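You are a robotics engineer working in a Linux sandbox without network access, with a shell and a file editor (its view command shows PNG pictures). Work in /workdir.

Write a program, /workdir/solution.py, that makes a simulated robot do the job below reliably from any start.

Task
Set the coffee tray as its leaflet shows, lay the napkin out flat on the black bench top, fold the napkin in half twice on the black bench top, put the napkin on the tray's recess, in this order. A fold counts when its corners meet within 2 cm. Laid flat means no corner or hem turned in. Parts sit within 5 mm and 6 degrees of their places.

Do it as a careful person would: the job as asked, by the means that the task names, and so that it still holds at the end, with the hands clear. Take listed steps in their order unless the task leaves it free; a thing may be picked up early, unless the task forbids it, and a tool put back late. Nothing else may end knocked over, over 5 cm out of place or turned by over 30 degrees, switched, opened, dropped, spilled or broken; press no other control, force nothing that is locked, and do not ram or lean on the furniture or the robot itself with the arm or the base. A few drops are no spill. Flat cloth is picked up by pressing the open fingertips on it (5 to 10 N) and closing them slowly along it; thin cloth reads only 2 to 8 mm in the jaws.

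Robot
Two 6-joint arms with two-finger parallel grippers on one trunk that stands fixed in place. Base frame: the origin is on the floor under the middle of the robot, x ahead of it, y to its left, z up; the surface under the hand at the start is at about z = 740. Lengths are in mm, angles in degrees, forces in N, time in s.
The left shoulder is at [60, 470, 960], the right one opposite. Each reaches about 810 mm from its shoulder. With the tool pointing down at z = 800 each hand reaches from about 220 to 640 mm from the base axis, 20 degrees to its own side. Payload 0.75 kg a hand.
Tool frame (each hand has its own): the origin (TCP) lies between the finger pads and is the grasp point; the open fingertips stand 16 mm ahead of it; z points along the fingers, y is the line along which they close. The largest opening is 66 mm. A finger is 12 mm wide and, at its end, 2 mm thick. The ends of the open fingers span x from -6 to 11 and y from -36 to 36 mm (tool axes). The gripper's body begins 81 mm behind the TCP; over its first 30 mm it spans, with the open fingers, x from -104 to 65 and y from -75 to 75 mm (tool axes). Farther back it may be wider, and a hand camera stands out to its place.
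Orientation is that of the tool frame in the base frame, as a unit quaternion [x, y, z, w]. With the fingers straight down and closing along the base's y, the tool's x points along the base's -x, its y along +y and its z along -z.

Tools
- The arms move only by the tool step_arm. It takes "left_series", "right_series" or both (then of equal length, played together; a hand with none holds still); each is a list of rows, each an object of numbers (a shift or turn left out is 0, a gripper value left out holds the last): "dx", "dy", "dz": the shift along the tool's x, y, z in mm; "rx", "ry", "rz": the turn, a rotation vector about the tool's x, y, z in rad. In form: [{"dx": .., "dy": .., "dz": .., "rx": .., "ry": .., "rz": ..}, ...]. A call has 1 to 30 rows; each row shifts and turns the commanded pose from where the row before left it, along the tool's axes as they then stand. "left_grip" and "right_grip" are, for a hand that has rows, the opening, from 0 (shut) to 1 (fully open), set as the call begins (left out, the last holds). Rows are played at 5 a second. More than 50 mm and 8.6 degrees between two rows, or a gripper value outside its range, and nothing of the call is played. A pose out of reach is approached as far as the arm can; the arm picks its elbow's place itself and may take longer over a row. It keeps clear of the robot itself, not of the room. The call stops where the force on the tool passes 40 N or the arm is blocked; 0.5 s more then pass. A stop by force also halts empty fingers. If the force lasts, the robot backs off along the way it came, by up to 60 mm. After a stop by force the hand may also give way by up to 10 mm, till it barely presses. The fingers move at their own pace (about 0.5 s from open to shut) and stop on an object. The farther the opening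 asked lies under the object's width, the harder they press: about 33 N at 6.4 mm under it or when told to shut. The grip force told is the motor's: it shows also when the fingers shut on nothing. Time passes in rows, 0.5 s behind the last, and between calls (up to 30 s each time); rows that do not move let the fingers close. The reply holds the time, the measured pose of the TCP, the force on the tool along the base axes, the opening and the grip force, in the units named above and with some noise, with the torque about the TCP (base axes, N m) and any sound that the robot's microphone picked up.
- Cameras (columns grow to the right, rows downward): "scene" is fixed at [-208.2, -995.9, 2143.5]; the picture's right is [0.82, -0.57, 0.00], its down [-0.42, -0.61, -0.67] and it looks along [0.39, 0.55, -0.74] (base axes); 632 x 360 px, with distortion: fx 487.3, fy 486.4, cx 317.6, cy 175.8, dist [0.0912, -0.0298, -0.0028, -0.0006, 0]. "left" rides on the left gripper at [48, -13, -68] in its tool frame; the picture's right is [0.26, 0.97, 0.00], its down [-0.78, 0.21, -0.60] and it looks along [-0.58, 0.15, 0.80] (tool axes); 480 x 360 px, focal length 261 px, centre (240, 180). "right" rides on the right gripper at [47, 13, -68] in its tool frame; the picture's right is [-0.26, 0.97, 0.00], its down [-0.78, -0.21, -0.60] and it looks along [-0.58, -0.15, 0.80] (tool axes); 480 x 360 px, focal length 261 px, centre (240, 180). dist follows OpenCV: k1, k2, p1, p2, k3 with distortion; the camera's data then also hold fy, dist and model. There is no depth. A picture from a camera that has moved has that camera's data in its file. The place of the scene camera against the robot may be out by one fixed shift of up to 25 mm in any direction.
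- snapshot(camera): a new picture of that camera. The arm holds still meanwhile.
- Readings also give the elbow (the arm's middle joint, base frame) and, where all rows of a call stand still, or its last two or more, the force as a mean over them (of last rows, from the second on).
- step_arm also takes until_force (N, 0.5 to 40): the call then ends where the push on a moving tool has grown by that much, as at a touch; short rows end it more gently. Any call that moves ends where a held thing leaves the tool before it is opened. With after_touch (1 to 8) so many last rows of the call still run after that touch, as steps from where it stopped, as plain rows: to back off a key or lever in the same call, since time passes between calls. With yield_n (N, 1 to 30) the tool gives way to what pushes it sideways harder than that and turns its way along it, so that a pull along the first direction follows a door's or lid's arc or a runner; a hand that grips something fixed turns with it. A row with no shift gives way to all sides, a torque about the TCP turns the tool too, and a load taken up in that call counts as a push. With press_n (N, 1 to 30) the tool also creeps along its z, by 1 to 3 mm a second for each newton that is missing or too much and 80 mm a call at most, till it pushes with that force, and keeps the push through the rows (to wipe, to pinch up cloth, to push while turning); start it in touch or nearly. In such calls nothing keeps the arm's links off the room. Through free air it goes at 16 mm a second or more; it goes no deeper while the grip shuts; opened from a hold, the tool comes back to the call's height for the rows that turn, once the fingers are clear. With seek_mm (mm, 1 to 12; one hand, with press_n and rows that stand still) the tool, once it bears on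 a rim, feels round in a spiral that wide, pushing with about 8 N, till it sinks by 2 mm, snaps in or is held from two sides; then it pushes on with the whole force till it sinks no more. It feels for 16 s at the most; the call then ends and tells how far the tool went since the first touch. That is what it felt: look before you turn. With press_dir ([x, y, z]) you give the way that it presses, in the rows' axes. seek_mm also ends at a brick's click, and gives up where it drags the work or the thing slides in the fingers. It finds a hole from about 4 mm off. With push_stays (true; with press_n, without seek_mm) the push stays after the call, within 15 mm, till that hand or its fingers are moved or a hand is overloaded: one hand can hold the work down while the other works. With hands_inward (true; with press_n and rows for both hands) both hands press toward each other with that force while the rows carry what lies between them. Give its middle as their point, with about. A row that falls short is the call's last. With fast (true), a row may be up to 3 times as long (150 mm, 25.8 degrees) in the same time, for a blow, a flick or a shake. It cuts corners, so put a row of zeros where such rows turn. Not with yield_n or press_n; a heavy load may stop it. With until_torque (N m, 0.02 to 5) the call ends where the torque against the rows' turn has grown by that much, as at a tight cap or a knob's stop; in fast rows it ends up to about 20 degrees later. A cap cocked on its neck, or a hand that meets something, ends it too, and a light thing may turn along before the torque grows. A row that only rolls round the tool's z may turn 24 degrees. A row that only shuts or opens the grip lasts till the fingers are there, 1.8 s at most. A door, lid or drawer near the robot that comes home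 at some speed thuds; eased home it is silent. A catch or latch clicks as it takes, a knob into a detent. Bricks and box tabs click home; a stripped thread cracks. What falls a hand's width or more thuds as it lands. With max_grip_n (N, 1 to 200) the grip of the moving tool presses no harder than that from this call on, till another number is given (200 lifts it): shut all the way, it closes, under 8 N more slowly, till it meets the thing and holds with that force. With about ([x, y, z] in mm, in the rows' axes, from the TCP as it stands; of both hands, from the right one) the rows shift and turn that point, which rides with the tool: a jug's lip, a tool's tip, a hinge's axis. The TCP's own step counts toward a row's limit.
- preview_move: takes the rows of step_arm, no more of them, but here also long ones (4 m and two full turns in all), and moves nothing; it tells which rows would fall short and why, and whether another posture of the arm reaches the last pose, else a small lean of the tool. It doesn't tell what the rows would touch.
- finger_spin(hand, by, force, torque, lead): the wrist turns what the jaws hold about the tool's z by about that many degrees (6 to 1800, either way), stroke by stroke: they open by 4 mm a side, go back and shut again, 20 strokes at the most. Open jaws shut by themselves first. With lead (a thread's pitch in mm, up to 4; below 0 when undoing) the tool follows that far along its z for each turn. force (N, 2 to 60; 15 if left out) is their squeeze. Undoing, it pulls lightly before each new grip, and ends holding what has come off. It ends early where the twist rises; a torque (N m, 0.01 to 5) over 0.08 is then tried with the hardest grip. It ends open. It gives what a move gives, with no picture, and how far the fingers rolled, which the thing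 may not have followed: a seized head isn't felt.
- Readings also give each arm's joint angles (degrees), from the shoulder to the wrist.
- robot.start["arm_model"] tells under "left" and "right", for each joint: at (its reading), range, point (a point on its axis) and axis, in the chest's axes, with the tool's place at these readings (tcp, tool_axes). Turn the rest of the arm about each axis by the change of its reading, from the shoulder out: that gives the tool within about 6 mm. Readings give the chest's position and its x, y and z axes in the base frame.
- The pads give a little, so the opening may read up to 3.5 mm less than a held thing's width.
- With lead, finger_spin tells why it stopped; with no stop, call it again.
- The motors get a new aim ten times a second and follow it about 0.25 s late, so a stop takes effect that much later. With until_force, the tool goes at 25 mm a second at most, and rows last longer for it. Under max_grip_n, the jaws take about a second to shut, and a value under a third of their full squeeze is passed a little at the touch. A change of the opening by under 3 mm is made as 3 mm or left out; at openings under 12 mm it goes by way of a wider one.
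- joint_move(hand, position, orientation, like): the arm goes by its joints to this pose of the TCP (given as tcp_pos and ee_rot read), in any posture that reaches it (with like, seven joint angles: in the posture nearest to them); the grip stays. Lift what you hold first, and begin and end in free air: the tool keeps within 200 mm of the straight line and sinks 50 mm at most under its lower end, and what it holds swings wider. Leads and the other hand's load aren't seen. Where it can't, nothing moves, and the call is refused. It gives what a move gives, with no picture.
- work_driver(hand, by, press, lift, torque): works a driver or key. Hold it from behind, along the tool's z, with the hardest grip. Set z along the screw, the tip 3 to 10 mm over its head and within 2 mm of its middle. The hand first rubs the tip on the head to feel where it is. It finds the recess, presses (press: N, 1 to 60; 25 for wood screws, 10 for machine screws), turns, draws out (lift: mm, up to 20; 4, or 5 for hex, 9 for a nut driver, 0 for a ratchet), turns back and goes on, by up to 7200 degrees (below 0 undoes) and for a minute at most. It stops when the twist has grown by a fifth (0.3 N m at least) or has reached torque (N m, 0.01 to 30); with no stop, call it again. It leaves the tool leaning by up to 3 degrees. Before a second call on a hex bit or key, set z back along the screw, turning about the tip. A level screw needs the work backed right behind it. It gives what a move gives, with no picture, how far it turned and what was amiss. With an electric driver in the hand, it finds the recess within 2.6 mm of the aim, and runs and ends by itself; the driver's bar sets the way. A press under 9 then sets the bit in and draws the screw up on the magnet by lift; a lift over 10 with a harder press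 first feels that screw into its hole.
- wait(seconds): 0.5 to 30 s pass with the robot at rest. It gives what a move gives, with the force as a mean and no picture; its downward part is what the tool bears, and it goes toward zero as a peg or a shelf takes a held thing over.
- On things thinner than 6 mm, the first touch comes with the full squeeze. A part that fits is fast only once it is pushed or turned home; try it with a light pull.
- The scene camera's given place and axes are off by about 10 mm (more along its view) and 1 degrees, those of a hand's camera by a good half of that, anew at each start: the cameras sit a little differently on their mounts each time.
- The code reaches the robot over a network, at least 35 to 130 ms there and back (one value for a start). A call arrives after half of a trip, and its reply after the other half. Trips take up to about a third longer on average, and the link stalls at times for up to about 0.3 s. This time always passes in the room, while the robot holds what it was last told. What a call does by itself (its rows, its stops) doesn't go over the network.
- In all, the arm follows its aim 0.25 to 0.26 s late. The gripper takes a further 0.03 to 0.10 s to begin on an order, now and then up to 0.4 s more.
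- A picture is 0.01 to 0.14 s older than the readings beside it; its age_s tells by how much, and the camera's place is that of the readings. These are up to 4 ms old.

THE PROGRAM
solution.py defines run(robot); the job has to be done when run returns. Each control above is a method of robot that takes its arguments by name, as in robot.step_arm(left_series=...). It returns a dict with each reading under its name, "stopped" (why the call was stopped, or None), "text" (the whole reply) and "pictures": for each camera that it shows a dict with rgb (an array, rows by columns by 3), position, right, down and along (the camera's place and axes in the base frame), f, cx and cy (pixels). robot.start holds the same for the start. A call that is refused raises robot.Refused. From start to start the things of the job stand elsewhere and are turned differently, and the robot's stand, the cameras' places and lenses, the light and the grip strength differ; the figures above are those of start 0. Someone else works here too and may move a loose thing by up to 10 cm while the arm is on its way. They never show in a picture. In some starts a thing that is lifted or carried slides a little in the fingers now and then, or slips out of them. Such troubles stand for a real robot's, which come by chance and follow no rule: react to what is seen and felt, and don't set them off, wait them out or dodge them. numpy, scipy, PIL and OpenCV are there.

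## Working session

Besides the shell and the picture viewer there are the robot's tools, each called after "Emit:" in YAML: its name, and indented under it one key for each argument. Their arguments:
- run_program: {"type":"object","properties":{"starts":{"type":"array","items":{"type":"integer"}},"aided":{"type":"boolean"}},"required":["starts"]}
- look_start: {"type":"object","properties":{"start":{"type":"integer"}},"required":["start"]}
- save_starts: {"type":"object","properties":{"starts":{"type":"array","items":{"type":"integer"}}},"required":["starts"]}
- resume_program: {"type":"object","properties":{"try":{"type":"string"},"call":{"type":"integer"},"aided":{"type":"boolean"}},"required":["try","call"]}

Start 0 reads:
time_s: 0.0
left_tcp_pos: [271.3, 98.0, 1073.5]
left_ee_rot: [0.002, 1.0, 0.006, -0.004]
left_ft_force: [-1.1, -0.1, -0.1]
left_ft_torque: [0.01, -0.01, -0.03]
left_finger_gap: 66.0
left_gripper_force: 0.1
left_joint angles: [60.3, 14.5, 0.0, 68.2, 0.1, 98.1, 60.1]
left_elbow: [126.2, 354.0, 1235.0]
right_tcp_pos: [366.9, -197.2, 976.7]
right_ee_rot: [-0.003, 1.0, -0.005, -0.005]
right_ft_force: [0.0, 0.0, -0.1]
right_ft_torque: [0.02, -0.02, 0.02]
right_finger_gap: 66.0
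right_gripper_force: 0.0
right_joint angles: [41.6, 12.0, 0.0, 90.4, 0.0, 78.5, 41.3]
right_elbow: [149.8, -390.0, 1241.2]
chest position: [-0.0, -0.1, 959.9]
chest axes: [[1.0, 0.0, 0.0], [0.0, 1.0, 0.0], [0.0, 0.0, 1.0]]
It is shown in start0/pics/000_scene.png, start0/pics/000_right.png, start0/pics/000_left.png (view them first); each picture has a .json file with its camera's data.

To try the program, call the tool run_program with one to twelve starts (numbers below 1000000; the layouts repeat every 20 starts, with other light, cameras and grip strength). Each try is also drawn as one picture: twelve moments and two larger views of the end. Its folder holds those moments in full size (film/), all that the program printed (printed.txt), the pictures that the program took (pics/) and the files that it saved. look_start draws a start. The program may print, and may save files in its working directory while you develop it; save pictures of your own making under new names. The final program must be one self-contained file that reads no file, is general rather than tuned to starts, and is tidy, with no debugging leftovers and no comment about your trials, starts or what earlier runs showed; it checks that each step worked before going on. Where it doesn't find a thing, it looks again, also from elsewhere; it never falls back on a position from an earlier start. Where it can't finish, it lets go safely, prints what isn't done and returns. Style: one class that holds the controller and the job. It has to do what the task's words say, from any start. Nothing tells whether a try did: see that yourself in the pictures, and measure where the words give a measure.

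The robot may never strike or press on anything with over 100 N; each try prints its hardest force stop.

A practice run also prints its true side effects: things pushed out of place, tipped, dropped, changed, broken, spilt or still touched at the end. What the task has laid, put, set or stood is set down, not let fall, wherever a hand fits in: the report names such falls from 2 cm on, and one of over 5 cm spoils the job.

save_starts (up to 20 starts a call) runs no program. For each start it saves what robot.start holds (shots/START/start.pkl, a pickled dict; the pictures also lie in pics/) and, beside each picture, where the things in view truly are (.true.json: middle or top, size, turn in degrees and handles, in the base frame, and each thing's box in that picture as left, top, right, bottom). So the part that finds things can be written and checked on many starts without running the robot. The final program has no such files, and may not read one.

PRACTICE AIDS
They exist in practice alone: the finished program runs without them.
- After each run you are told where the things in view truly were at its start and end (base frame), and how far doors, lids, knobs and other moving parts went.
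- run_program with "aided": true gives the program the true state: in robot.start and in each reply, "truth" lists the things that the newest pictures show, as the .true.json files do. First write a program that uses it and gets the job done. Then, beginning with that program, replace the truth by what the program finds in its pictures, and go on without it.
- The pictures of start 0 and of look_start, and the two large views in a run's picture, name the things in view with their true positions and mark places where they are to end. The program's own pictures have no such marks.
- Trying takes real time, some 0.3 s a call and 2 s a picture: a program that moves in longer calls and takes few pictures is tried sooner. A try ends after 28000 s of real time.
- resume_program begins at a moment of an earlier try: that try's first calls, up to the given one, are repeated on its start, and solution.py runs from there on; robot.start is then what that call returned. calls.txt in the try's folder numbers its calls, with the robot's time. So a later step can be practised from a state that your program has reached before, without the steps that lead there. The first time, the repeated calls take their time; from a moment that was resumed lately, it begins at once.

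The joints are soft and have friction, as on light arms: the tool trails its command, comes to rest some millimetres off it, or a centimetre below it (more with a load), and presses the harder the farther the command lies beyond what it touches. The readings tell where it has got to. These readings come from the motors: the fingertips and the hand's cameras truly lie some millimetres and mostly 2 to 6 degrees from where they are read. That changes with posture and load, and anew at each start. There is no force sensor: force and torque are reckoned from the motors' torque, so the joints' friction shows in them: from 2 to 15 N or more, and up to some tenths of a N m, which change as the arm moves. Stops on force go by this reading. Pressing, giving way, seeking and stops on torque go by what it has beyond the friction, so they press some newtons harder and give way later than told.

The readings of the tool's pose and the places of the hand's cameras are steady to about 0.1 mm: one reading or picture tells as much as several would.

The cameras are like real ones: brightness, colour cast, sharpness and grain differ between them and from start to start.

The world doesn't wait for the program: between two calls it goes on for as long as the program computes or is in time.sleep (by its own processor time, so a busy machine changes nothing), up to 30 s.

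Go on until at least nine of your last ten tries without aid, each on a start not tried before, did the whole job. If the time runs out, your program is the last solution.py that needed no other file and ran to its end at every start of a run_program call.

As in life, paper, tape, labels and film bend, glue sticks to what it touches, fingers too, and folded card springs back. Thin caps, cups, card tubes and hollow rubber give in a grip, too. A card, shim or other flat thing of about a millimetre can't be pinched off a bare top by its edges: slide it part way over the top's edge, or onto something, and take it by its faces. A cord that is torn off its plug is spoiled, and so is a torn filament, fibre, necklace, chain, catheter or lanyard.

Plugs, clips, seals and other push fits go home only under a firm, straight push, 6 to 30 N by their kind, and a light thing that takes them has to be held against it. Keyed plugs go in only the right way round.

```bash
cd /workdir; ls -laR . | head -50; cat start0/pics/*.json; nproc; free -g; python3 -V
```

```text
.:
total 16
drwxr-xr-x  4 agent agent 4096 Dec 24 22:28 .
drwxr-xr-x 22 root  root  4096 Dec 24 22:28 ..
drwxr-xr-x  2 agent agent 4096 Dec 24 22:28 pics
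drwxr-xr-x  3 agent agent 4096 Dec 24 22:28 start0

./pics:
total 8
drwxr-xr-x 2 agent agent 4096 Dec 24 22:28 .
drwxr-xr-x 4 agent agent 4096 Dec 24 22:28 ..

./start0:
total 12
drwxr-xr-x 3 agent agent 4096 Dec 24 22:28 .
drwxr-xr-x 4 agent agent 4096 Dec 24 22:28 ..
drwxr-xr-x 2 agent agent 4096 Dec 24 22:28 pics

./start0/pics:
total 804
drwxr-xr-x 2 agent agent   4096 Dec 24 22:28 .
drwxr-xr-x 3 agent agent   4096 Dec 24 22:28 ..
-rw-r--r-- 1 agent agent    194 Jan  1  1970 000_left.json
-rw-r--r-- 1 agent agent 227202 Jan  1  1970 000_left.png
-rw-r--r-- 1 agent agent    198 Jan  1  1970 000_right.json
-rw-r--r-- 1 agent agent 240090 Jan  1  1970 000_right.png
-rw-r--r-- 1 agent agent    277 Jan  1  1970 000_scene.json
-rw-r--r-- 1 agent agent 331170 Jan  1  1970 000_scene.png
{"position": [225.2, 85.1, 1141.3], "right": [-0.2512, 0.9679, 0.0144], "down": [0.781, 0.1939, 0.5936], "along": [0.5718, 0.1604, -0.8047], "f": 260.9, "cx": 240.0, "cy": 180.0, "age_s": 0.045}{"position": [320.2, -183.8, 1044.7], "right": [0.253, 0.9674, -0.0112], "down": [0.7822, -0.1977, 0.5909], "along": [0.5694, -0.1583, -0.8068], "f": 260.9, "cx": 240.0, "cy": 180.0, "age_s": 0.046}{"position": [-208.2, -995.9, 2143.5], "right": [0.8199, -0.5725, 0.0], "down": [-0.4229, -0.6056, -0.6742], "along": [0.386, 0.5527, -0.7386], "f": 487.3, "cx": 317.6, "cy": 175.8, "fy": 486.4, "dist": [0.0912, -0.0298, -0.0028, -0.0006, 0], "model": "radial", "age_s": 0.051}2
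               total        used        free      shared  buff/cache   available
Mem:               3           0           3           0           0           3
Swap:              0           0           0
Python 3.13.15
```

View /workdir/start0/pics/000_scene.png

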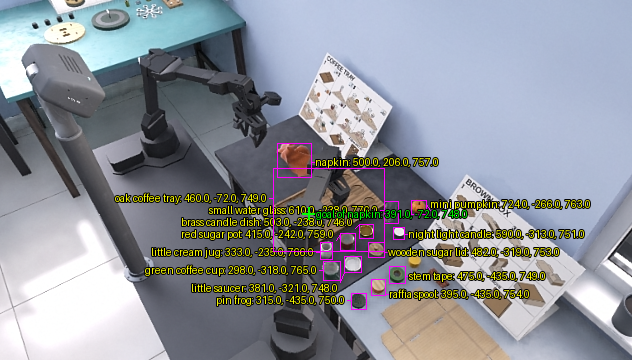

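View /workdir/start0/pics/000_right.png

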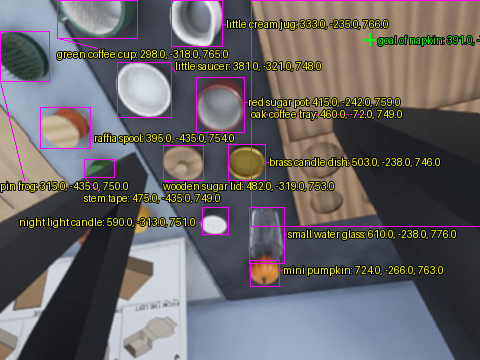

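View /workdir/start0/pics/000_left.png

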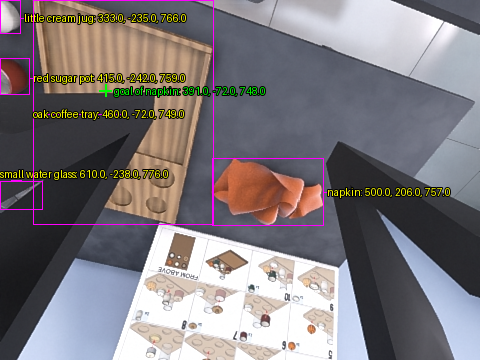

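Emit:
save_starts:
  starts: [0,1,2,3,4,5,6,7,8,9,10,11,12,13,14,15,16,17,18,19]

```text
shots/0: start.pkl, pics/000_scene.true.json, pics/000_right.true.json, pics/000_left.true.json
shots/1: start.pkl, pics/000_scene.true.json, pics/000_right.true.json, pics/000_left.true.json
shots/2: start.pkl, pics/000_scene.true.json, pics/000_right.true.json, pics/000_left.true.json
shots/3: start.pkl, pics/000_scene.true.json, pics/000_right.true.json, pics/000_left.true.json
shots/4: start.pkl, pics/000_scene.true.json, pics/000_right.true.json, pics/000_left.true.json
shots/5: start.pkl, pics/000_scene.true.json, pics/000_right.true.json, pics/000_left.true.json
shots/6: start.pkl, pics/000_scene.true.json, pics/000_right.true.json, pics/000_left.true.json
shots/7: start.pkl, pics/000_scene.true.json, pics/000_right.true.json, pics/000_left.true.json
shots/8: start.pkl, pics/000_scene.true.json, pics/000_right.true.json, pics/000_left.true.json
shots/9: start.pkl, pics/000_scene.true.json, pics/000_right.true.json, pics/000_left.true.json
shots/10: start.pkl, pics/000_scene.true.json, pics/000_right.true.json, pics/000_left.true.json
shots/11: start.pkl, pics/000_scene.true.json, pics/000_right.true.json, pics/000_left.true.json
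shots/12: start.pkl, pics/000_scene.true.json, pics/000_right.true.json, pics/000_left.true.json
shots/13: start.pkl, pics/000_scene.true.json, pics/000_right.true.json, pics/000_left.true.json
shots/14: start.pkl, pics/000_scene.true.json, pics/000_right.true.json, pics/000_left.true.json
shots/15: start.pkl, pics/000_scene.true.json, pics/000_right.true.json, pics/000_left.true.json
shots/16: start.pkl, pics/000_scene.true.json, pics/000_right.true.json, pics/000_left.true.json
shots/17: start.pkl, pics/000_scene.true.json, pics/000_right.true.json, pics/000_left.true.json
shots/18: start.pkl, pics/000_scene.true.json, pics/000_right.true.json, pics/000_left.true.json
shots/19: start.pkl, pics/000_scene.true.json, pics/000_right.true.json, pics/000_left.true.json
```

```bash
cd /workdir; ls shots/0 shots/0/pics; cat shots/0/pics/000_scene.true.json; echo; python3 -c "
import pickle
d=pickle.load(open('shots/0/start.pkl','rb'))
for k,v in d.items():
    if k=='pictures':
        for c,p in v.items(): print(c,{a:(b if a!='rgb' else b.shape) for a,b in p.items()})
    else: print(k,':',v)
"; pip list 2>/dev/null; which gcc g++ cc
```

```text
shots/0:
pics
start.pkl

shots/0/pics:
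000_left.json
000_left.png
000_left.true.json
000_right.json
000_right.png
000_right.true.json
000_scene.json
000_scene.png
000_scene.true.json
{"time_s": 0.0, "things": [{"name": "small water glass", "centre": [610.0, -238.0, 776.0], "size": [46.0, 45.0, 72.0], "yaw": -57.0, "tilt": 0, "foot_top_z": [740.0, 812.0], "box": [384, 201, 398, 223]}, {"name": "brass candle dish", "centre": [503.0, -238.0, 746.0], "size": [49.0, 49.0, 12.0], "yaw": -80.0, "tilt": 0, "foot_top_z": [740.0, 752.0], "box": [359, 224, 373, 238]}, {"name": "mini pumpkin", "centre": [724.0, -266.0, 763.0], "size": [51.0, 50.0, 46.0], "yaw": -94.0, "tilt": 0, "foot_top_z": [740.0, 786.0], "box": [411, 200, 426, 214]}, {"name": "red sugar pot", "centre": [415.0, -242.0, 759.0], "size": [50.0, 49.0, 38.0], "yaw": -90.0, "tilt": 0, "foot_top_z": [740.0, 778.0], "box": [340, 233, 355, 250]}, {"name": "little cream jug", "centre": [333.0, -235.0, 766.0], "size": [41.0, 40.0, 52.0], "yaw": -163.0, "tilt": 0, "foot_top_z": [740.0, 792.0], "box": [320, 242, 332, 259]}, {"name": "little saucer", "centre": [381.0, -321.0, 748.0], "size": [58.0, 57.0, 16.0], "yaw": -96.0, "tilt": 0, "foot_top_z": [740.0, 756.0], "box": [344, 256, 361, 272]}, {"name": "green coffee cup", "centre": [298.0, -318.0, 765.0], "size": [70.0, 53.0, 50.0], "yaw": -84.0, "tilt": 0, "foot_top_z": [740.0, 790.0], "box": [323, 261, 340, 280]}, {"name": "wooden sugar lid", "centre": [482.0, -319.0, 753.0], "size": [52.0, 52.0, 26.0], "yaw": -84.0, "tilt": 0, "foot_top_z": [740.0, 766.0], "box": [368, 242, 384, 257]}, {"name": "night light candle", "centre": [590.0, -313.0, 751.0], "size": [38.0, 38.0, 22.0], "yaw": -112.0, "tilt": 0, "foot_top_z": [740.0, 762.0], "box": [393, 227, 404, 239]}, {"name": "napkin", "centre": [500.0, 206.0, 757.0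], "corners": [[453.0, 283.0, 741.0], [450.0, 119.0, 741.0], [533.0, 97.0, 742.0], [496.0, 313.0, 742.0]], "top_z": 803.0, "own_corners": [[496.0, 313.0, 742.0], [491.0, 222.0, 740.0], [450.0, 119.0, 741.0], [461.0, 116.0, 743.0]], "lies_open": 0.21, "box": [277, 143, 311, 177]}, {"name": "black bench top", "top": [545.0, 33.0, 740.0], "size": [790.0, 580.0], "yaw": 90.0}, {"name": "tray's recess", "top": [391.0, -72.0, 748.0], "size": [214.0, 190.0], "yaw": -90.0}, {"name": "oak coffee tray", "centre": [460.0, -72.0, 749.0], "size": [230.0, 344.0, 18.0], "yaw": -90.0, "tilt": 0, "foot_top_z": [740.0, 758.0], "box": [273, 168, 384, 251]}, {"name": "raffia spool", "centre": [395.0, -435.0, 754.0], "size": [42.0, 42.0, 28.0], "yaw": -90.0, "tilt": 0, "foot_top_z": [740.0, 768.0], "box": [371, 279, 385, 295]}, {"name": "pin frog", "centre": [315.0, -435.0, 750.0], "size": [48.0, 48.0, 21.0], "yaw": -90.0, "tilt": 0, "foot_top_z": [740.0, 761.0], "box": [351, 293, 366, 309]}, {"name": "stem tape", "centre": [475.0, -435.0, 749.0], "size": [50.0, 50.0, 19.0], "yaw": -90.0, "tilt": 0, "foot_top_z": [740.0, 759.0], "box": [389, 266, 405, 283]}]}
stopped : None
text : time_s: 0.0
left_tcp_pos: [271.3, 98.0, 1073.5]
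left_ee_rot: [0.002, 1.0, 0.006, -0.004]
left_ft_force: [-1.1, -0.1, -0.1]
left_ft_torque: [0.01, -0.01, -0.03]
left_finger_gap: 66.0
left_gripper_force: 0.1
left_joint angles: [60.3, 14.5, 0.0, 68.2, 0.1, 98.1, 60.1]
left_elbow: [126.2, 354.0, 1235.0]
right_tcp_pos: [366.9, -197.2, 976.7]
right_ee_rot: [-0.003, 1.0, -0.005, -0.005]
right_ft_force: [0.0, 0.0, -0.1]
right_ft_torque: [0.02, -0.02, 0.02]
right_finger_gap: 66.0
right_gripper_force: 0.0
right_joint angles: [41.6, 12.0, 0.0, 90.4, 0.0, 78.5, 41.3]
right_elbow: [149.8, -390.0, 1241.2]
chest position: [-0.0, -0.1, 959.9]
chest axes: [[1.0, 0.0, 0.0], [0.0, 1.0, 0.0], [0.0, 0.0, 1.0]]
time_s : 0.0
left_tcp_pos : [271.3, 98.0, 1073.5]
left_ee_rot : [0.002, 1.0, 0.006, -0.004]
left_ft_force : [-1.1, -0.1, -0.1]
left_ft_torque : [0.01, -0.01, -0.03]
left_finger_gap : 66.0
left_gripper_force : 0.1
left_joint angles : [60.3, 14.5, 0.0, 68.2, 0.1, 98.1, 60.1]
left_elbow : [126.2, 354.0, 1235.0]
right_tcp_pos : [366.9, -197.2, 976.7]
right_ee_rot : [-0.003, 1.0, -0.005, -0.005]
right_ft_force : [0.0, 0.0, -0.1]
right_ft_torque : [0.02, -0.02, 0.02]
right_finger_gap : 66.0
right_gripper_force : 0.0
right_joint angles : [41.6, 12.0, 0.0, 90.4, 0.0, 78.5, 41.3]
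right_elbow : [149.8, -390.0, 1241.2]
chest position : [-0.0, -0.1, 959.9]
chest axes : [[1.0, 0.0, 0.0], [0.0, 1.0, 0.0], [0.0, 0.0, 1.0]]
scene {'position': array([-208.2, -995.9, 2143.5]), 'right': array([ 0.8199, -0.5725,  0.    ]), 'down': array([-0.4229, -0.6056, -0.6742]), 'along': array([ 0.386 ,  0.5527, -0.7386]), 'f': 487.3, 'cx': 317.6, 'cy': 175.8, 'fy': 486.4, 'dist': array([ 0.0912, -0.0298, -0.0028, -0.0006,  0.    ]), 'model': 'radial', 'age_s': 0.051, 'rgb': (360, 632, 3)}
right {'position': array([ 320.2, -183.8, 1044.7]), 'right': array([ 0.253 ,  0.9674, -0.0112]), 'down': array([ 0.7822, -0.1977,  0.5909]), 'along': array([ 0.5694, -0.1583, -0.8068]), 'f': 260.9, 'cx': 240.0, 'cy': 180.0, 'age_s': 0.046, 'rgb': (360, 480, 3)}
left {'position': array([ 225.2,   85.1, 1141.3]), 'right': array([-0.2512,  0.9679,  0.0144]), 'down': array([0.781 , 0.1939, 0.5936]), 'along': array([ 0.5718,  0.1604, -0.8047]), 'f': 260.9, 'cx': 240.0, 'cy': 180.0, 'age_s': 0.045, 'rgb': (360, 480, 3)}
arm_model : {'left': {'at': [60.33, 14.53, 0.01, 68.24, 0.14, 98.08, 60.09], 'range': [[-175.0, 175.0], [-104.0, 70.0], [0.0, 0.0], [2.0, 178.0], [-175.0, 175.0], [-105.0, 126.0], [-175.0, 175.0]], 'point': [[60.0, 470.0, -48.1], [60.0, 470.0, 0.0], [60.0, 470.0, 0.0], [125.8, 354.5, 275.5], [224.0, 182.1, 300.6], [273.1, 95.9, 313.2], [272.1, 97.1, 208.4]], 'axis': [[0.0, 0.0, -1.0], [0.8689, 0.495, 0.0], [0.0, 0.0, 0.0], [0.8689, 0.495, 0.0], [-0.4911, 0.862, -0.1257], [0.8691, 0.4947, -0.0025], [0.0096, -0.0118, 0.9999]], 'slides': [False, False, False, False, False, False, False], 'tcp': [271.3, 98.2, 113.5], 'tool_axes': [[-1.0, 0.0037, 0.0088], [0.0038, 0.9999, 0.0118], [-0.0088, 0.0118, -0.9999]]}, 'right': {'at': [41.61, 12.0, 0.0, 90.44, 0.02, 78.46, 41.3], 'range':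 [[-175.0, 175.0], [-104.0, 70.0], [0.0, 0.0], [2.0, 178.0], [-175.0, 175.0], [-105.0, 126.0], [-175.0, 175.0]], 'point': [[60.0, -470.0, -48.0], [60.0, -470.0, 0.0], [60.0, -470.0, 0.0], [150.2, -389.9, 281.1], [296.2, -260.2, 238.0], [369.2, -195.4, 216.5], [368.0, -196.4, 111.7]], 'axis': [[0.0, 0.0, 1.0], [-0.664, 0.7477, 0.0], [0.0, 0.0, 0.0], [-0.664, 0.7477, 0.0], [0.7302, 0.6484, -0.2154], [-0.664, 0.7478, 0.0003], [-0.0119, -0.0102, -0.9999]], 'slides': [False, False, False, False, False, False, False], 'tcp': [366.9, -197.4, 16.7], 'tool_axes': [[-0.9999, -0.0044, 0.0111], [-0.0045, 0.9999, -0.0101], [-0.0111, -0.0102, -0.9999]]}}which: no gcc in (/usr/local/sbin:/usr/local/bin:/usr/sbin:/usr/bin:/sbin:/bin)
which: no g++ in (/usr/local/sbin:/usr/local/bin:/usr/sbin:/usr/bin:/sbin:/bin)
which: no cc in (/usr/local/sbin:/usr/local/bin:/usr/sbin:/usr/bin:/sbin:/bin)
```

```bash
cd /workdir; python3 -c "
import numpy, scipy, cv2, PIL; print(numpy.__version__, scipy.__version__, cv2.__version__, PIL.__version__)
import json
for s in range(20):
    t=json.load(open(f'shots/{s}/pics/000_scene.true.json'))['things']
    print(s, '; '.join(f\"{x['name'].split()[0][:5]} {x['name'].split()[-1][:5]} {[int(v) for v in x.get('centre',x.get('top'))[:2]]}\"+(f\" {x['yaw']}\" if 'tray' in x['name'] or 'cup' in x['name'] else '') for x in t))
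"
python3 -c "
import cv2,numpy as np
ims=[cv2.imread(f'/workdir/shots/{s}/pics/000_scene.png')[40:340,170:600] for s in range(20)]
rows=[np.hstack(ims[i*4:i*4+4]) for i in range(5)]
cv2.imwrite('/tmp/m.png',np.vstack(rows))
"
```

```text
2.3.5 1.16.1 4.12.0 12.3.0
0 small glass [610, -238]; brass dish [503, -238]; mini pumpk [724, -266]; red pot [415, -242]; littl jug [333, -235]; littl sauce [381, -321]; green cup [298, -318] -84.0; woode lid [482, -319]; night candl [590, -313]; napki napki [500, 206]; black top [545, 33]; tray' reces [391, -72] -90.0; oak tray [460, -72] -90.0; raffi spool [395, -435]; pin frog [315, -435]; stem tape [475, -435]
1 small glass [688, -274]; brass dish [511, -239]; mini pumpk [604, -284]; red pot [408, -233]; littl jug [331, -224]; littl sauce [389, -319]; green cup [307, -320] -90.0; woode lid [465, -320]; night candl [530, -308]; napki napki [443, 202]; black top [545, 33]; tray' reces [391, -72] -90.0; oak tray [460, -72] -90.0; raffi spool [395, -435]; pin frog [315, -435]; stem tape [475, -435]
2 small glass [723, -265]; brass dish [681, -425]; mini pumpk [696, -350]; red pot [354, -461]; littl jug [536, -343]; littl sauce [430, -359]; green cup [300, -361] -79.0; woode lid [494, -455]; night candl [602, -407]; napki napki [416, 140]; black top [545, -67]; tray' reces [391, -172] -90.0; oak tray [460, -172] -90.0; pin frog [315, -535]; raffi spool [395, -535]; stem tape [475, -535]
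3 small glass [720, -286]; brass dish [595, -343]; mini pumpk [755, -382]; red pot [467, -345]; littl jug [367, -344]; littl sauce [387, -420]; green cup [287, -413] -95.0; woode lid [465, -420]; night candl [578, -421]; napki napki [404, 101]; black top [545, -67]; tray' reces [391, -172] -90.0; raffi spool [395, -535]; pin frog [315, -535]; stem tape [475, -535]; oak tray [460, -172] -90.0
4 small glass [683, -231]; brass dish [420, -241]; mini pumpk [682, -311]; red pot [596, -243]; littl jug [295, -237]; littl sauce [389, -357]; green cup [300, -314] -94.0; woode lid [507, -251]; night candl [527, -328]; napki napki [486, 178]; black top [545, 33]; tray' reces [391, -72] -90.0; oak tray [460, -72] -90.0; raffi spool [395, -435]; pin frog [315, -435]; stem tape [475, -435]
5 small glass [592, -371]; brass dish [503, -337]; mini pumpk [707, -294]; red pot [420, -341]; littl jug [336, -332]; littl sauce [422, -421]; green cup [322, -438] -36.0; woode lid [747, -380]; night candl [532, -440]; napki napki [428, 58]; black top [545, -67]; tray' reces [391, -172] -90.0; oak tray [460, -172] -90.0; raffi spool [395, -535]; pin frog [315, -535]; stem tape [475, -535]
6 small glass [548, -233]; brass dish [656, -239]; mini pumpk [730, -250]; red pot [460, -245]; littl jug [291, -229]; littl sauce [441, -350]; green cup [289, -347] -51.0; woode lid [369, -231]; night candl [563, -305]; napki napki [435, 245]; black top [545, 33]; tray' reces [391, -72] -90.0; oak tray [460, -72] -90.0; raffi spool [395, -435]; pin frog [315, -435]; stem tape [475, -435]
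7 small glass [581, -346]; brass dish [508, -340]; mini pumpk [552, -435]; red pot [428, -341]; littl jug [346, -338]; littl sauce [395, -426]; green cup [302, -416] -82.0; woode lid [465, -420]; night candl [730, -271]; napki napki [502, 84]; black top [545, -67]; tray' reces [391, -172] -90.0; stem tape [475, -535]; raffi spool [395, -535]; votiv votiv [555, -530]; oak tray [460, -172] -90.0
8 small glass [686, -183]; brass dish [517, -239]; mini pumpk [610, -271]; red pot [414, -235]; littl jug [307, -240]; littl sauce [387, -320]; green cup [289, -318] -165.0; woode lid [465, -320]; night candl [537, -301]; napki napki [415, 225]; black top [545, 33]; tray' reces [391, -72] -90.0; oak tray [460, -72] -90.0; raffi spool [395, -435]; pin frog [315, -435]; stem tape [475, -435]
9 small glass [655, -232]; brass dish [545, -262]; mini pumpk [637, -310]; red pot [436, -243]; littl jug [318, -225]; littl sauce [377, -318]; green cup [287, -314] 41.0; woode lid [466, -325]; night candl [563, -327]; napki napki [432, 214]; black top [545, 33]; tray' reces [391, -72] -90.0; oak tray [460, -72] -90.0; raffi spool [395, -435]; pin frog [315, -435]; stem tape [475, -435]
10 small glass [726, -261]; brass dish [540, -346]; mini pumpk [742, -385]; red pot [421, -348]; littl jug [354, -337]; littl sauce [385, -422]; green cup [301, -411] -91.0; woode lid [522, -416]; night candl [668, -339]; napki napki [469, 91]; black top [545, -67]; tray' reces [391, -172] -90.0; oak tray [460, -172] -90.0; raffi spool [395, -535]; pin frog [315, -535]; stem tape [475, -535]
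11 small glass [676, -197]; brass dish [748, -299]; mini pumpk [646, -283]; red pot [425, -241]; littl jug [337, -238]; littl sauce [387, -320]; green cup [307, -320] -90.0; woode lid [466, -327]; night candl [532, -295]; napki napki [461, 221]; black top [545, 33]; tray' reces [391, -72] -90.0; oak tray [460, -72] -90.0; raffi spool [395, -435]; stem tape [475, -435]; pin frog [315, -435]
12 small glass [565, -245]; brass dish [499, -237]; mini pumpk [736, -313]; red pot [415, -242]; littl sauce [410, -313]; green cup [307, -320] -90.0; woode lid [631, -323]; night candl [636, -227]; napki napki [457, 214]; black top [545, 33]; tray' reces [391, -72] -90.0; raffi spool [395, -435]; oak tray [460, -72] -90.0; pin frog [315, -435]; stem tape [475, -435]; votiv votiv [555, -430]
13 small glass [597, -153]; brass dish [509, -164]; mini pumpk [604, -225]; red pot [414, -143]; littl jug [334, -129]; littl sauce [387, -220]; green cup [300, -226] 106.0; woode lid [471, -234]; night candl [682, -209]; napki napki [478, 300]; black top [545, 133]; tray' reces [391, 28] -90.0; oak tray [460, 28] -90.0; pin frog [315, -335]; raffi spool [395, -335]; stem tape [475, -335]
14 small glass [697, -239]; brass dish [525, -351]; mini pumpk [692, -410]; red pot [430, -341]; littl jug [319, -344]; littl sauce [388, -422]; green cup [307, -420] -90.0; woode lid [518, -439]; night candl [617, -408]; napki napki [403, 73]; black top [545, -67]; tray' reces [391, -172] -90.0; raffi spool [395, -535]; stem tape [475, -535]; oak tray [460, -172] -90.0; pin frog [315, -535]
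15 small glass [600, -249]; brass dish [697, -267]; mini pumpk [611, -322]; red pot [514, -243]; littl jug [299, -226]; littl sauce [389, -308]; green cup [307, -320] -90.0; woode lid [465, -320]; night candl [538, -323]; napki napki [399, 175]; black top [545, 33]; tray' reces [391, -72] -90.0; oak tray [460, -72] -90.0; raffi spool [395, -435]; pin frog [315, -435]; stem tape [475, -435]
16 small glass [593, -330]; brass dish [475, -332]; mini pumpk [696, -265]; red pot [406, -330]; littl jug [336, -331]; littl sauce [389, -413]; green cup [286, -414] 112.0; woode lid [484, -405]; night candl [759, -377]; napki napki [430, 156]; black top [545, -67]; tray' reces [391, -172] -90.0; raffi spool [395, -535]; stem tape [475, -535]; pin frog [315, -535]; votiv votiv [555, -530]
17 small glass [644, -238]; brass dish [524, -237]; mini pumpk [618, -321]; red pot [431, -241]; littl jug [326, -225]; littl sauce [383, -325]; green cup [307, -320] -90.0; woode lid [465, -315]; night candl [539, -301]; napki napki [394, 193]; black top [545, 33]; tray' reces [391, -72] -90.0; raffi spool [395, -435]; oak tray [460, -72] -90.0; stem tape [475, -435]; pin frog [315, -435]
18 small glass [719, -221]; brass dish [708, -390]; mini pumpk [694, -288]; red pot [480, -338]; littl jug [385, -346]; littl sauce [391, -420]; green cup [302, -410] -92.0; woode lid [475, -425]; night candl [546, -415]; napki napki [461, 151]; black top [545, -67]; tray' reces [391, -172] -90.0; oak tray [460, -172] -90.0; raffi spool [395, -535]; pin frog [315, -535]; stem tape [475, -535]
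19 small glass [681, -197]; brass dish [466, -245]; mini pumpk [593, -242]; red pot [387, -253]; littl sauce [383, -360]; green cup [307, -320] -90.0; woode lid [484, -328]; night candl [668, -323]; napki napki [480, 219]; black top [545, 33]; tray' reces [391, -72] -90.0; oak tray [460, -72] -90.0; raffi spool [395, -435]; stem tape [475, -435]; pin frog [315, -435]; votiv votiv [555, -430]
```

View /tmp/m.png

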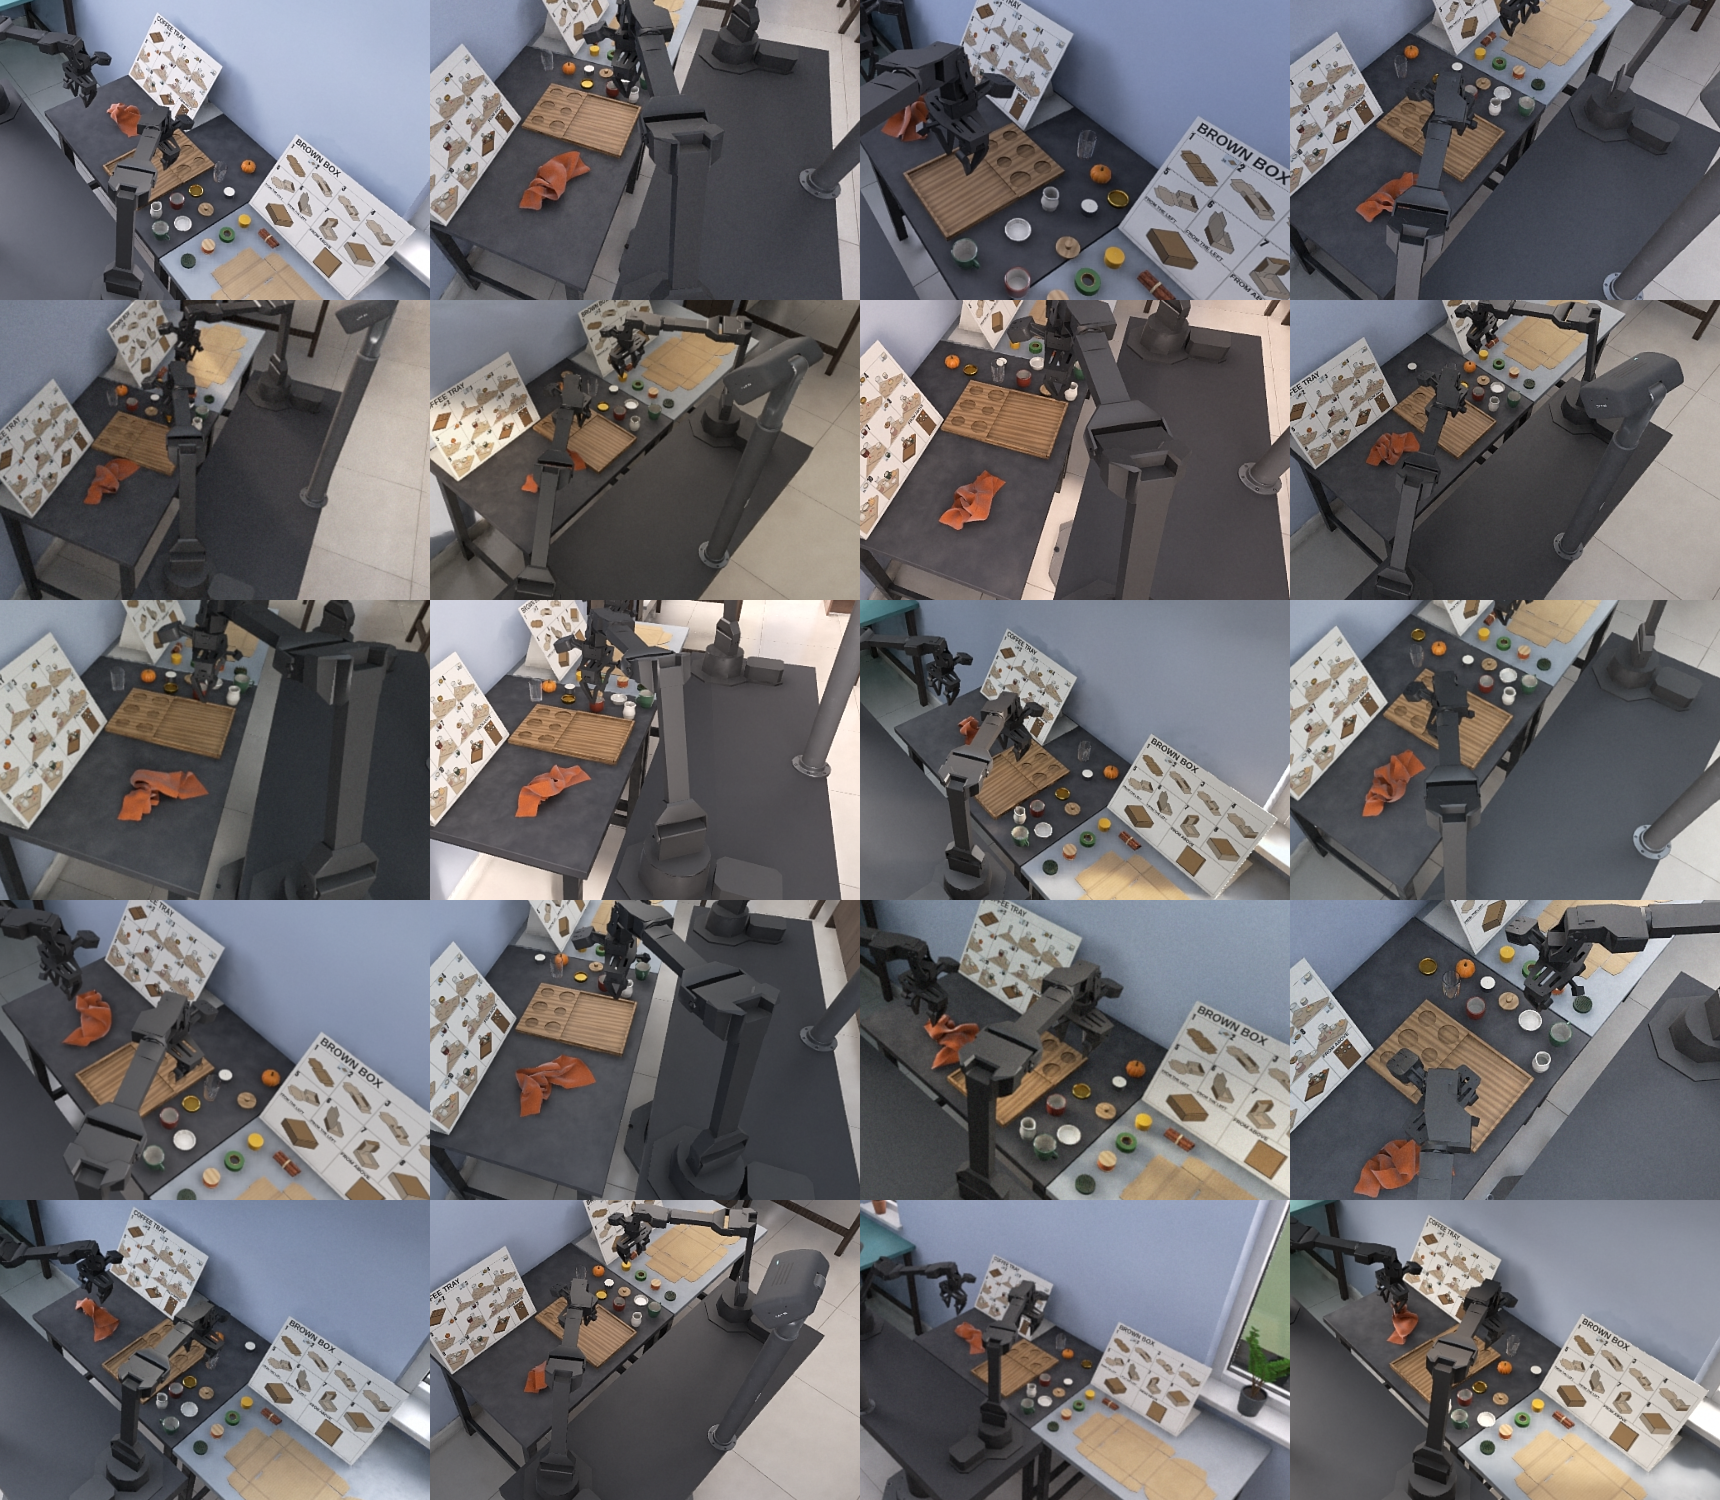

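```bash
mkdir -p /workdir/dev; cd /workdir; cat > solution.py <<'EOF'
import numpy as np, os, sys
from scipy.spatial.transform import Rotation as Rot
def look_R(hand, eye, target, cam):
    a=np.array(target,float)-eye; a/=np.linalg.norm(a)
    r=np.cross(a,[0,0,1.]); r/=np.linalg.norm(r); r=-r
    d=np.cross(a,r)
    Rc=np.stack([r,d,a],1)
    return Rc@cam.T
def run(robot):
    print(os.getcwd(), os.listdir('.'), os.path.exists('/workdir/shots'), sys.version)
    print([m for m in dir(robot) if not m.startswith('_')])
    s=robot.start
    cams={}
    for h in ('left','right'):
        R=Rot.from_quat(s[h+'_ee_rot']).as_matrix(); p=s['pictures'][h]
        cams[h]=(R.T@np.stack([p['right'],p['down'],p['along']],1), R.T@(p['position']-s[h+'_tcp_pos']))
        print(cams[h])
    for eye,tg in [((480,230,1060),(780,200,880)),((560,290,1060),(790,290,950)),((560,130,1060),(790,130,950)),((560,130,960),(750,130,830)),((560,290,960),(750,290,830))]:
        eye=np.array(eye,float)
        R=look_R('left',eye,tg,cams['left'][0])
        p=eye-R@cams['left'][1]
        try:
            r=robot.joint_move(hand='left',position=p.tolist(),orientation=Rot.from_matrix(R).as_quat().tolist())
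            print(p, Rot.from_matrix(R).as_quat()); print(r['text']); print(r.keys())
            r=robot.snapshot(camera='left'); print(r['text'][:200], r['pictures'].keys())
        except robot.Refused as e: print('refused',e)
    r=robot.step_arm(right_series=[{'dz':-20},{}]); print(r['text'], r['pictures'].keys())
    r=robot.preview_move(right_series=[{'dx':-500},{}]); print(r)
EOF
```

```text
(no output)
```

Emit:
run_program:
  starts: [0]

```text
start 0: the program ran to its end; ended at 6 s after 10 calls; force stops 0; side effects: none; picture: runs/002_start0/film.png
truly, at the start (base frame, mm): small water glass middle [610.0, -238.0, 776.0], turned -57.0 degrees; brass candle dish middle [503.0, -238.0, 746.0], turned -80.0 degrees; mini pumpkin middle [724.0, -266.0, 763.0], turned -94.0 degrees; red sugar pot middle [415.0, -242.0, 759.0], turned -90.0 degrees; little cream jug middle [333.0, -235.0, 766.0], turned -163.0 degrees; little saucer middle [381.0, -321.0, 748.0], turned -96.0 degrees; green coffee cup middle [298.0, -318.0, 765.0], turned -84.0 degrees; wooden sugar lid middle [482.0, -319.0, 753.0], turned -84.0 degrees; night light candle middle [590.0, -313.0, 751.0], turned -112.0 degrees; napkin middle [500.0, 206.0, 757.0], its own corners [[496.0, 313.0, 742.0], [491.0, 222.0, 740.0], [450.0, 119.0, 741.0], [461.0, 116.0, 743.0]], 21% lying open; black bench top top [545.0, 33.0, 740.0], turned 90.0 degrees; tray's recess top [391.0, -72.0, 748.0], turned -90.0 degrees; oak coffee tray middle [460.0, -72.0, 749.0], turned -90.0 degrees; raffia spool middle [395.0, -435.0, 754.0], turned -90.0 degrees; pin frog middle [315.0, -435.0, 750.0], turned -90.0 degrees; stem tape middle [475.0, -435.0, 749.0], turned -90.0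 degrees
truly, at the end (base frame, mm): small water glass middle [610.0, -238.0, 776.0], turned -57.0 degrees; brass candle dish middle [503.0, -238.0, 746.0], turned -80.0 degrees; mini pumpkin middle [724.0, -266.0, 763.0], turned -94.0 degrees; red sugar pot middle [415.0, -242.0, 759.0], turned -90.0 degrees; little cream jug middle [333.0, -235.0, 766.0], turned -163.0 degrees; little saucer middle [381.0, -321.0, 748.0], turned -96.0 degrees; green coffee cup middle [298.0, -318.0, 765.0], turned -84.0 degrees; wooden sugar lid middle [482.0, -319.0, 753.0], turned -84.0 degrees; night light candle middle [590.0, -313.0, 751.0], turned -112.0 degrees; napkin middle [500.0, 206.0, 757.0], its own corners [[496.0, 313.0, 742.0], [491.0, 222.0, 740.0], [450.0, 119.0, 741.0], [461.0, 116.0, 743.0]], 21% lying open; tray's recess top [391.0, -72.0, 748.0], turned -90.0 degrees; tray leaflet middle [748.0, 220.0, 873.0], turned -91.0 degrees; oak coffee tray middle [460.0, -72.0, 749.0], turned -90.0 degrees; raffia spool middle [395.0, -435.0, 754.0], turned -90.0 degrees; pin frog middle [315.0, -435.0, 750.0], turned -90.0 degrees; stem tape middle [475.0, -435.0, 749.0], turned -90.0 degrees
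es', 'right_elbow', 'chest position', 'chest axes', 'pictures'])
taken dict_keys(['left'])
refused it found no way there; nothing moved
refused it found no way there; nothing moved
[627.50750558 289.92927    911.70153656] [0.12694708 0.97818145 0.02078045 0.16313697]
time_s: 4.1
left_tcp_pos: [626.1, 290.7, 906.9]
left_ee_rot: [0.129, 0.979, 0.026, 0.156]
left_ft_force: [0.1, -0.4, 2.9]
left_ft_torque: [0.16, 0.15, -0.01]
left_finger_gap: 66.0
left_gripper_force: 0.0
left_joint angles: [19.8, 40.4, 0.0, 59.8, -7.5, 63.0, 7.1]
left_elbow: [286.0, 389.2, 1150.1]
right_tcp_pos: [366.9, -197.1, 976.7]
right_ee_rot: [-0.003, 1.0, -0.006, -0.005]
right_ft_force: [-0.3, 0.1, -0.5]
right_ft_torque: [0.04, 0.02, 0.02]
right_finger_gap: 66.0
right_gripper_force: 0.0
right_joint angles: [41.7, 12.0, 0.0, 90.4, -0.1, 78.5, 41.4]
right_elbow: [149.8, -390.0, 1241.2]
chest position: [-0.0, -0.1, 959.9]
chest axes: [[1.0, 0.0, 0.0], [0.0, 1.0, 0.0], [0.0, 0.0, 1.0]]
dict_keys(['stopped', 'text', 'time_s', 'left_tcp_pos', 'left_ee_rot', 'left_ft_force', 'left_ft_torque', 'left_finger_gap', 'left_gripper_force', 'left_joint angles', 'left_elbow', 'right_tcp_pos', 'right_ee_rot', 'right_ft_force', 'right_ft_torque', 'right_finger_gap', 'right_gripper_force', 'right_joint angles', 'right_elbow', 'chest position', 'chest axes', 'pictures'])
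taken dict_keys(['left'])
time_s: 5.3
left_tcp_pos: [625.9, 290.4, 906.1]
left_ee_rot: [0.13, 0.979, 0.026, 0.156]
left_ft_force: [1.6, 0.1, 2.4]
left_ft_torque: [0.15, 0.18, 0.02]
left_finger_gap: 66.0
left_gripper_force: 0.0
left_joint angles: [19.8, 40.4, 0.0, 59.9, -7.5, 62.8, 7.1]
left_elbow: [286.0, 389.2, 1150.1]
right_tcp_pos: [365.7, -198.2, 988.9]
right_ee_rot: [-0.003, 1.0, -0.012, -0.011]
right_ft_force: [-0.4, -0.5, -3.5]
right_ft_torque: [0.2, -0.1, -0.02]
right_finger_gap: 66.0
right_gripper_force: 0.1
right_joint angles: [41.7, 12.0, 0.0, 88.1, -0.1, 81.8, 41.4]
right_elbow: [149.8, -390.0, 1241.2]
right joints allow a turn about the tool's z of: [130.0, -210.0]
chest position: [-0.0, -0.1, 959.9]
chest axes: [[1.0, 0.0, 0.0], [0.0, 1.0, 0.0], [0.0, 0.0, 1.0]] dict_keys([])
{'stopped': None, 'text': 'right hand would fall short: row 1, 2 (row 1: the arm is stretched; short by 325.0 mm and 0.0 degrees; no clear posture reaches the last pose from here)', 'right hand would fall short': 'row 1, 2 (row 1: the arm is stretched; short by 325.0 mm and 0.0 degrees; no clear posture reaches the last pose from here)', 'pictures': {}}
```

```bash
cd /workdir; ls -R runs/002_start0 | head -50; head -30 runs/002_start0/printed.txt; cat runs/002_start0/calls.txt; grep -n refused runs/002_start0/printed.txt
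```

```text
runs/002_start0:
calls.txt
film
film.png
pics
printed.txt
solution.py

runs/002_start0/film:
00_0s.png
01_0s.png
02_0s.png
03_5s.png
04_5s.png
05_5s.png
06_5s.png
07_5s.png
08_5s.png
09_6s.png
10_6s.png
11_6s.png

runs/002_start0/pics:
000_left.json
000_left.png
000_right.json
000_right.png
000_scene.json
000_scene.png
002_left.json
002_left.png
004_left.json
004_left.png
008_left.json
008_left.png
/workdir/runs/002_start0 ['.link', 'solution.py', 'printed.txt', 'pics'] True 3.13.15 (main, Aug  5 2026, 12:25:43) [GCC 15.3.0]
['Refused', 'start']
(array([[ 2.55130418e-01, -7.75439732e-01, -5.77599815e-01],
       [ 9.66978332e-01,  2.04159104e-01,  1.53058701e-01],
       [-7.65408337e-04, -5.97437404e-01,  8.01983153e-01]]), array([ 46.59117489, -12.27310071, -67.5802739 ]))
(array([[-0.25885082, -0.77504419, -0.57651118],
       [ 0.96591532, -0.20830951, -0.15369058],
       [-0.00102583, -0.59665617,  0.8026304 ]]), array([ 47.29909905,  13.00368718, -67.66202294]))
[ 550.00635996  222.92828123 1015.96467052] [0.17453985 0.9651759  0.01503482 0.19428144]
time_s: 1.4
left_tcp_pos: [549.0, 225.4, 1011.0]
left_ee_rot: [0.172, 0.967, 0.017, 0.187]
left_ft_force: [-0.5, 0.5, 3.0]
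left_ft_torque: [0.03, 0.22, 0.09]
left_finger_gap: 66.0
left_gripper_force: 0.0
left_joint angles: [29.8, 24.6, 0.0, 67.5, -9.6, 68.3, 11.6]
left_elbow: [215.0, 380.9, 1208.1]
right_tcp_pos: [366.9, -197.2, 976.7]
right_ee_rot: [-0.003, 1.0, -0.006, -0.005]
right_ft_force: [-0.3, -0.7, 0.5]
right_ft_torque: [0.04, -0.01, 0.02]
right_finger_gap: 66.0
right_gripper_force: 0.1
right_joint angles: [41.7, 12.0, 0.0, 90.4, -0.1, 78.5, 41.4]
right_elbow: [149.8, -390.0, 1241.2]
chest position: [-0.0, -0.1, 959.9]
chest axes: [[1.0, 0.0, 0.0], [0.0, 1.0, 0.0], [0.0, 0.0, 1.0]]
dict_keys(['stopped', 'text', 'time_s', 'left_tcp_pos', 'left_ee_rot', 'left_ft_force', 'left_ft_torque', 'left_finger_gap', 'left_gripper_force', 'left_joint angles', 'left_elbow', 'right_tcp_pos', 'right_ee_rot', 'right_ft_force', 'right_ft_torque', 'right_finger_gap', 'right_gripper_force', 'right_joint angles', 'right_elbow', 'chest position', 'chest axes', 'pictures'])
taken dict_keys(['left'])
1 1.4 s joint_move
2 1.5 s snapshot
3 2.7 s joint_move
4 2.8 s snapshot
5 4.1 s joint_move
6 4.3 s snapshot
7 5.3 s step_arm
8 5.5 s preview_move
53:refused it found no way there; nothing moved
54:refused it found no way there; nothing moved
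```

```bash
cd /workdir; python3 -c "
import cv2,numpy as np
ims=[cv2.resize(cv2.imread(f'runs/002_start0/pics/00{s}_left.png'),None,fx=2,fy=2,interpolation=cv2.INTER_CUBIC) for s in (2,4,8)]
cv2.imwrite('/tmp/m.png',np.vstack([np.hstack(ims[:2]),np.hstack([ims[2],ims[2]*0])]))
"
```

```text
(no output)
```

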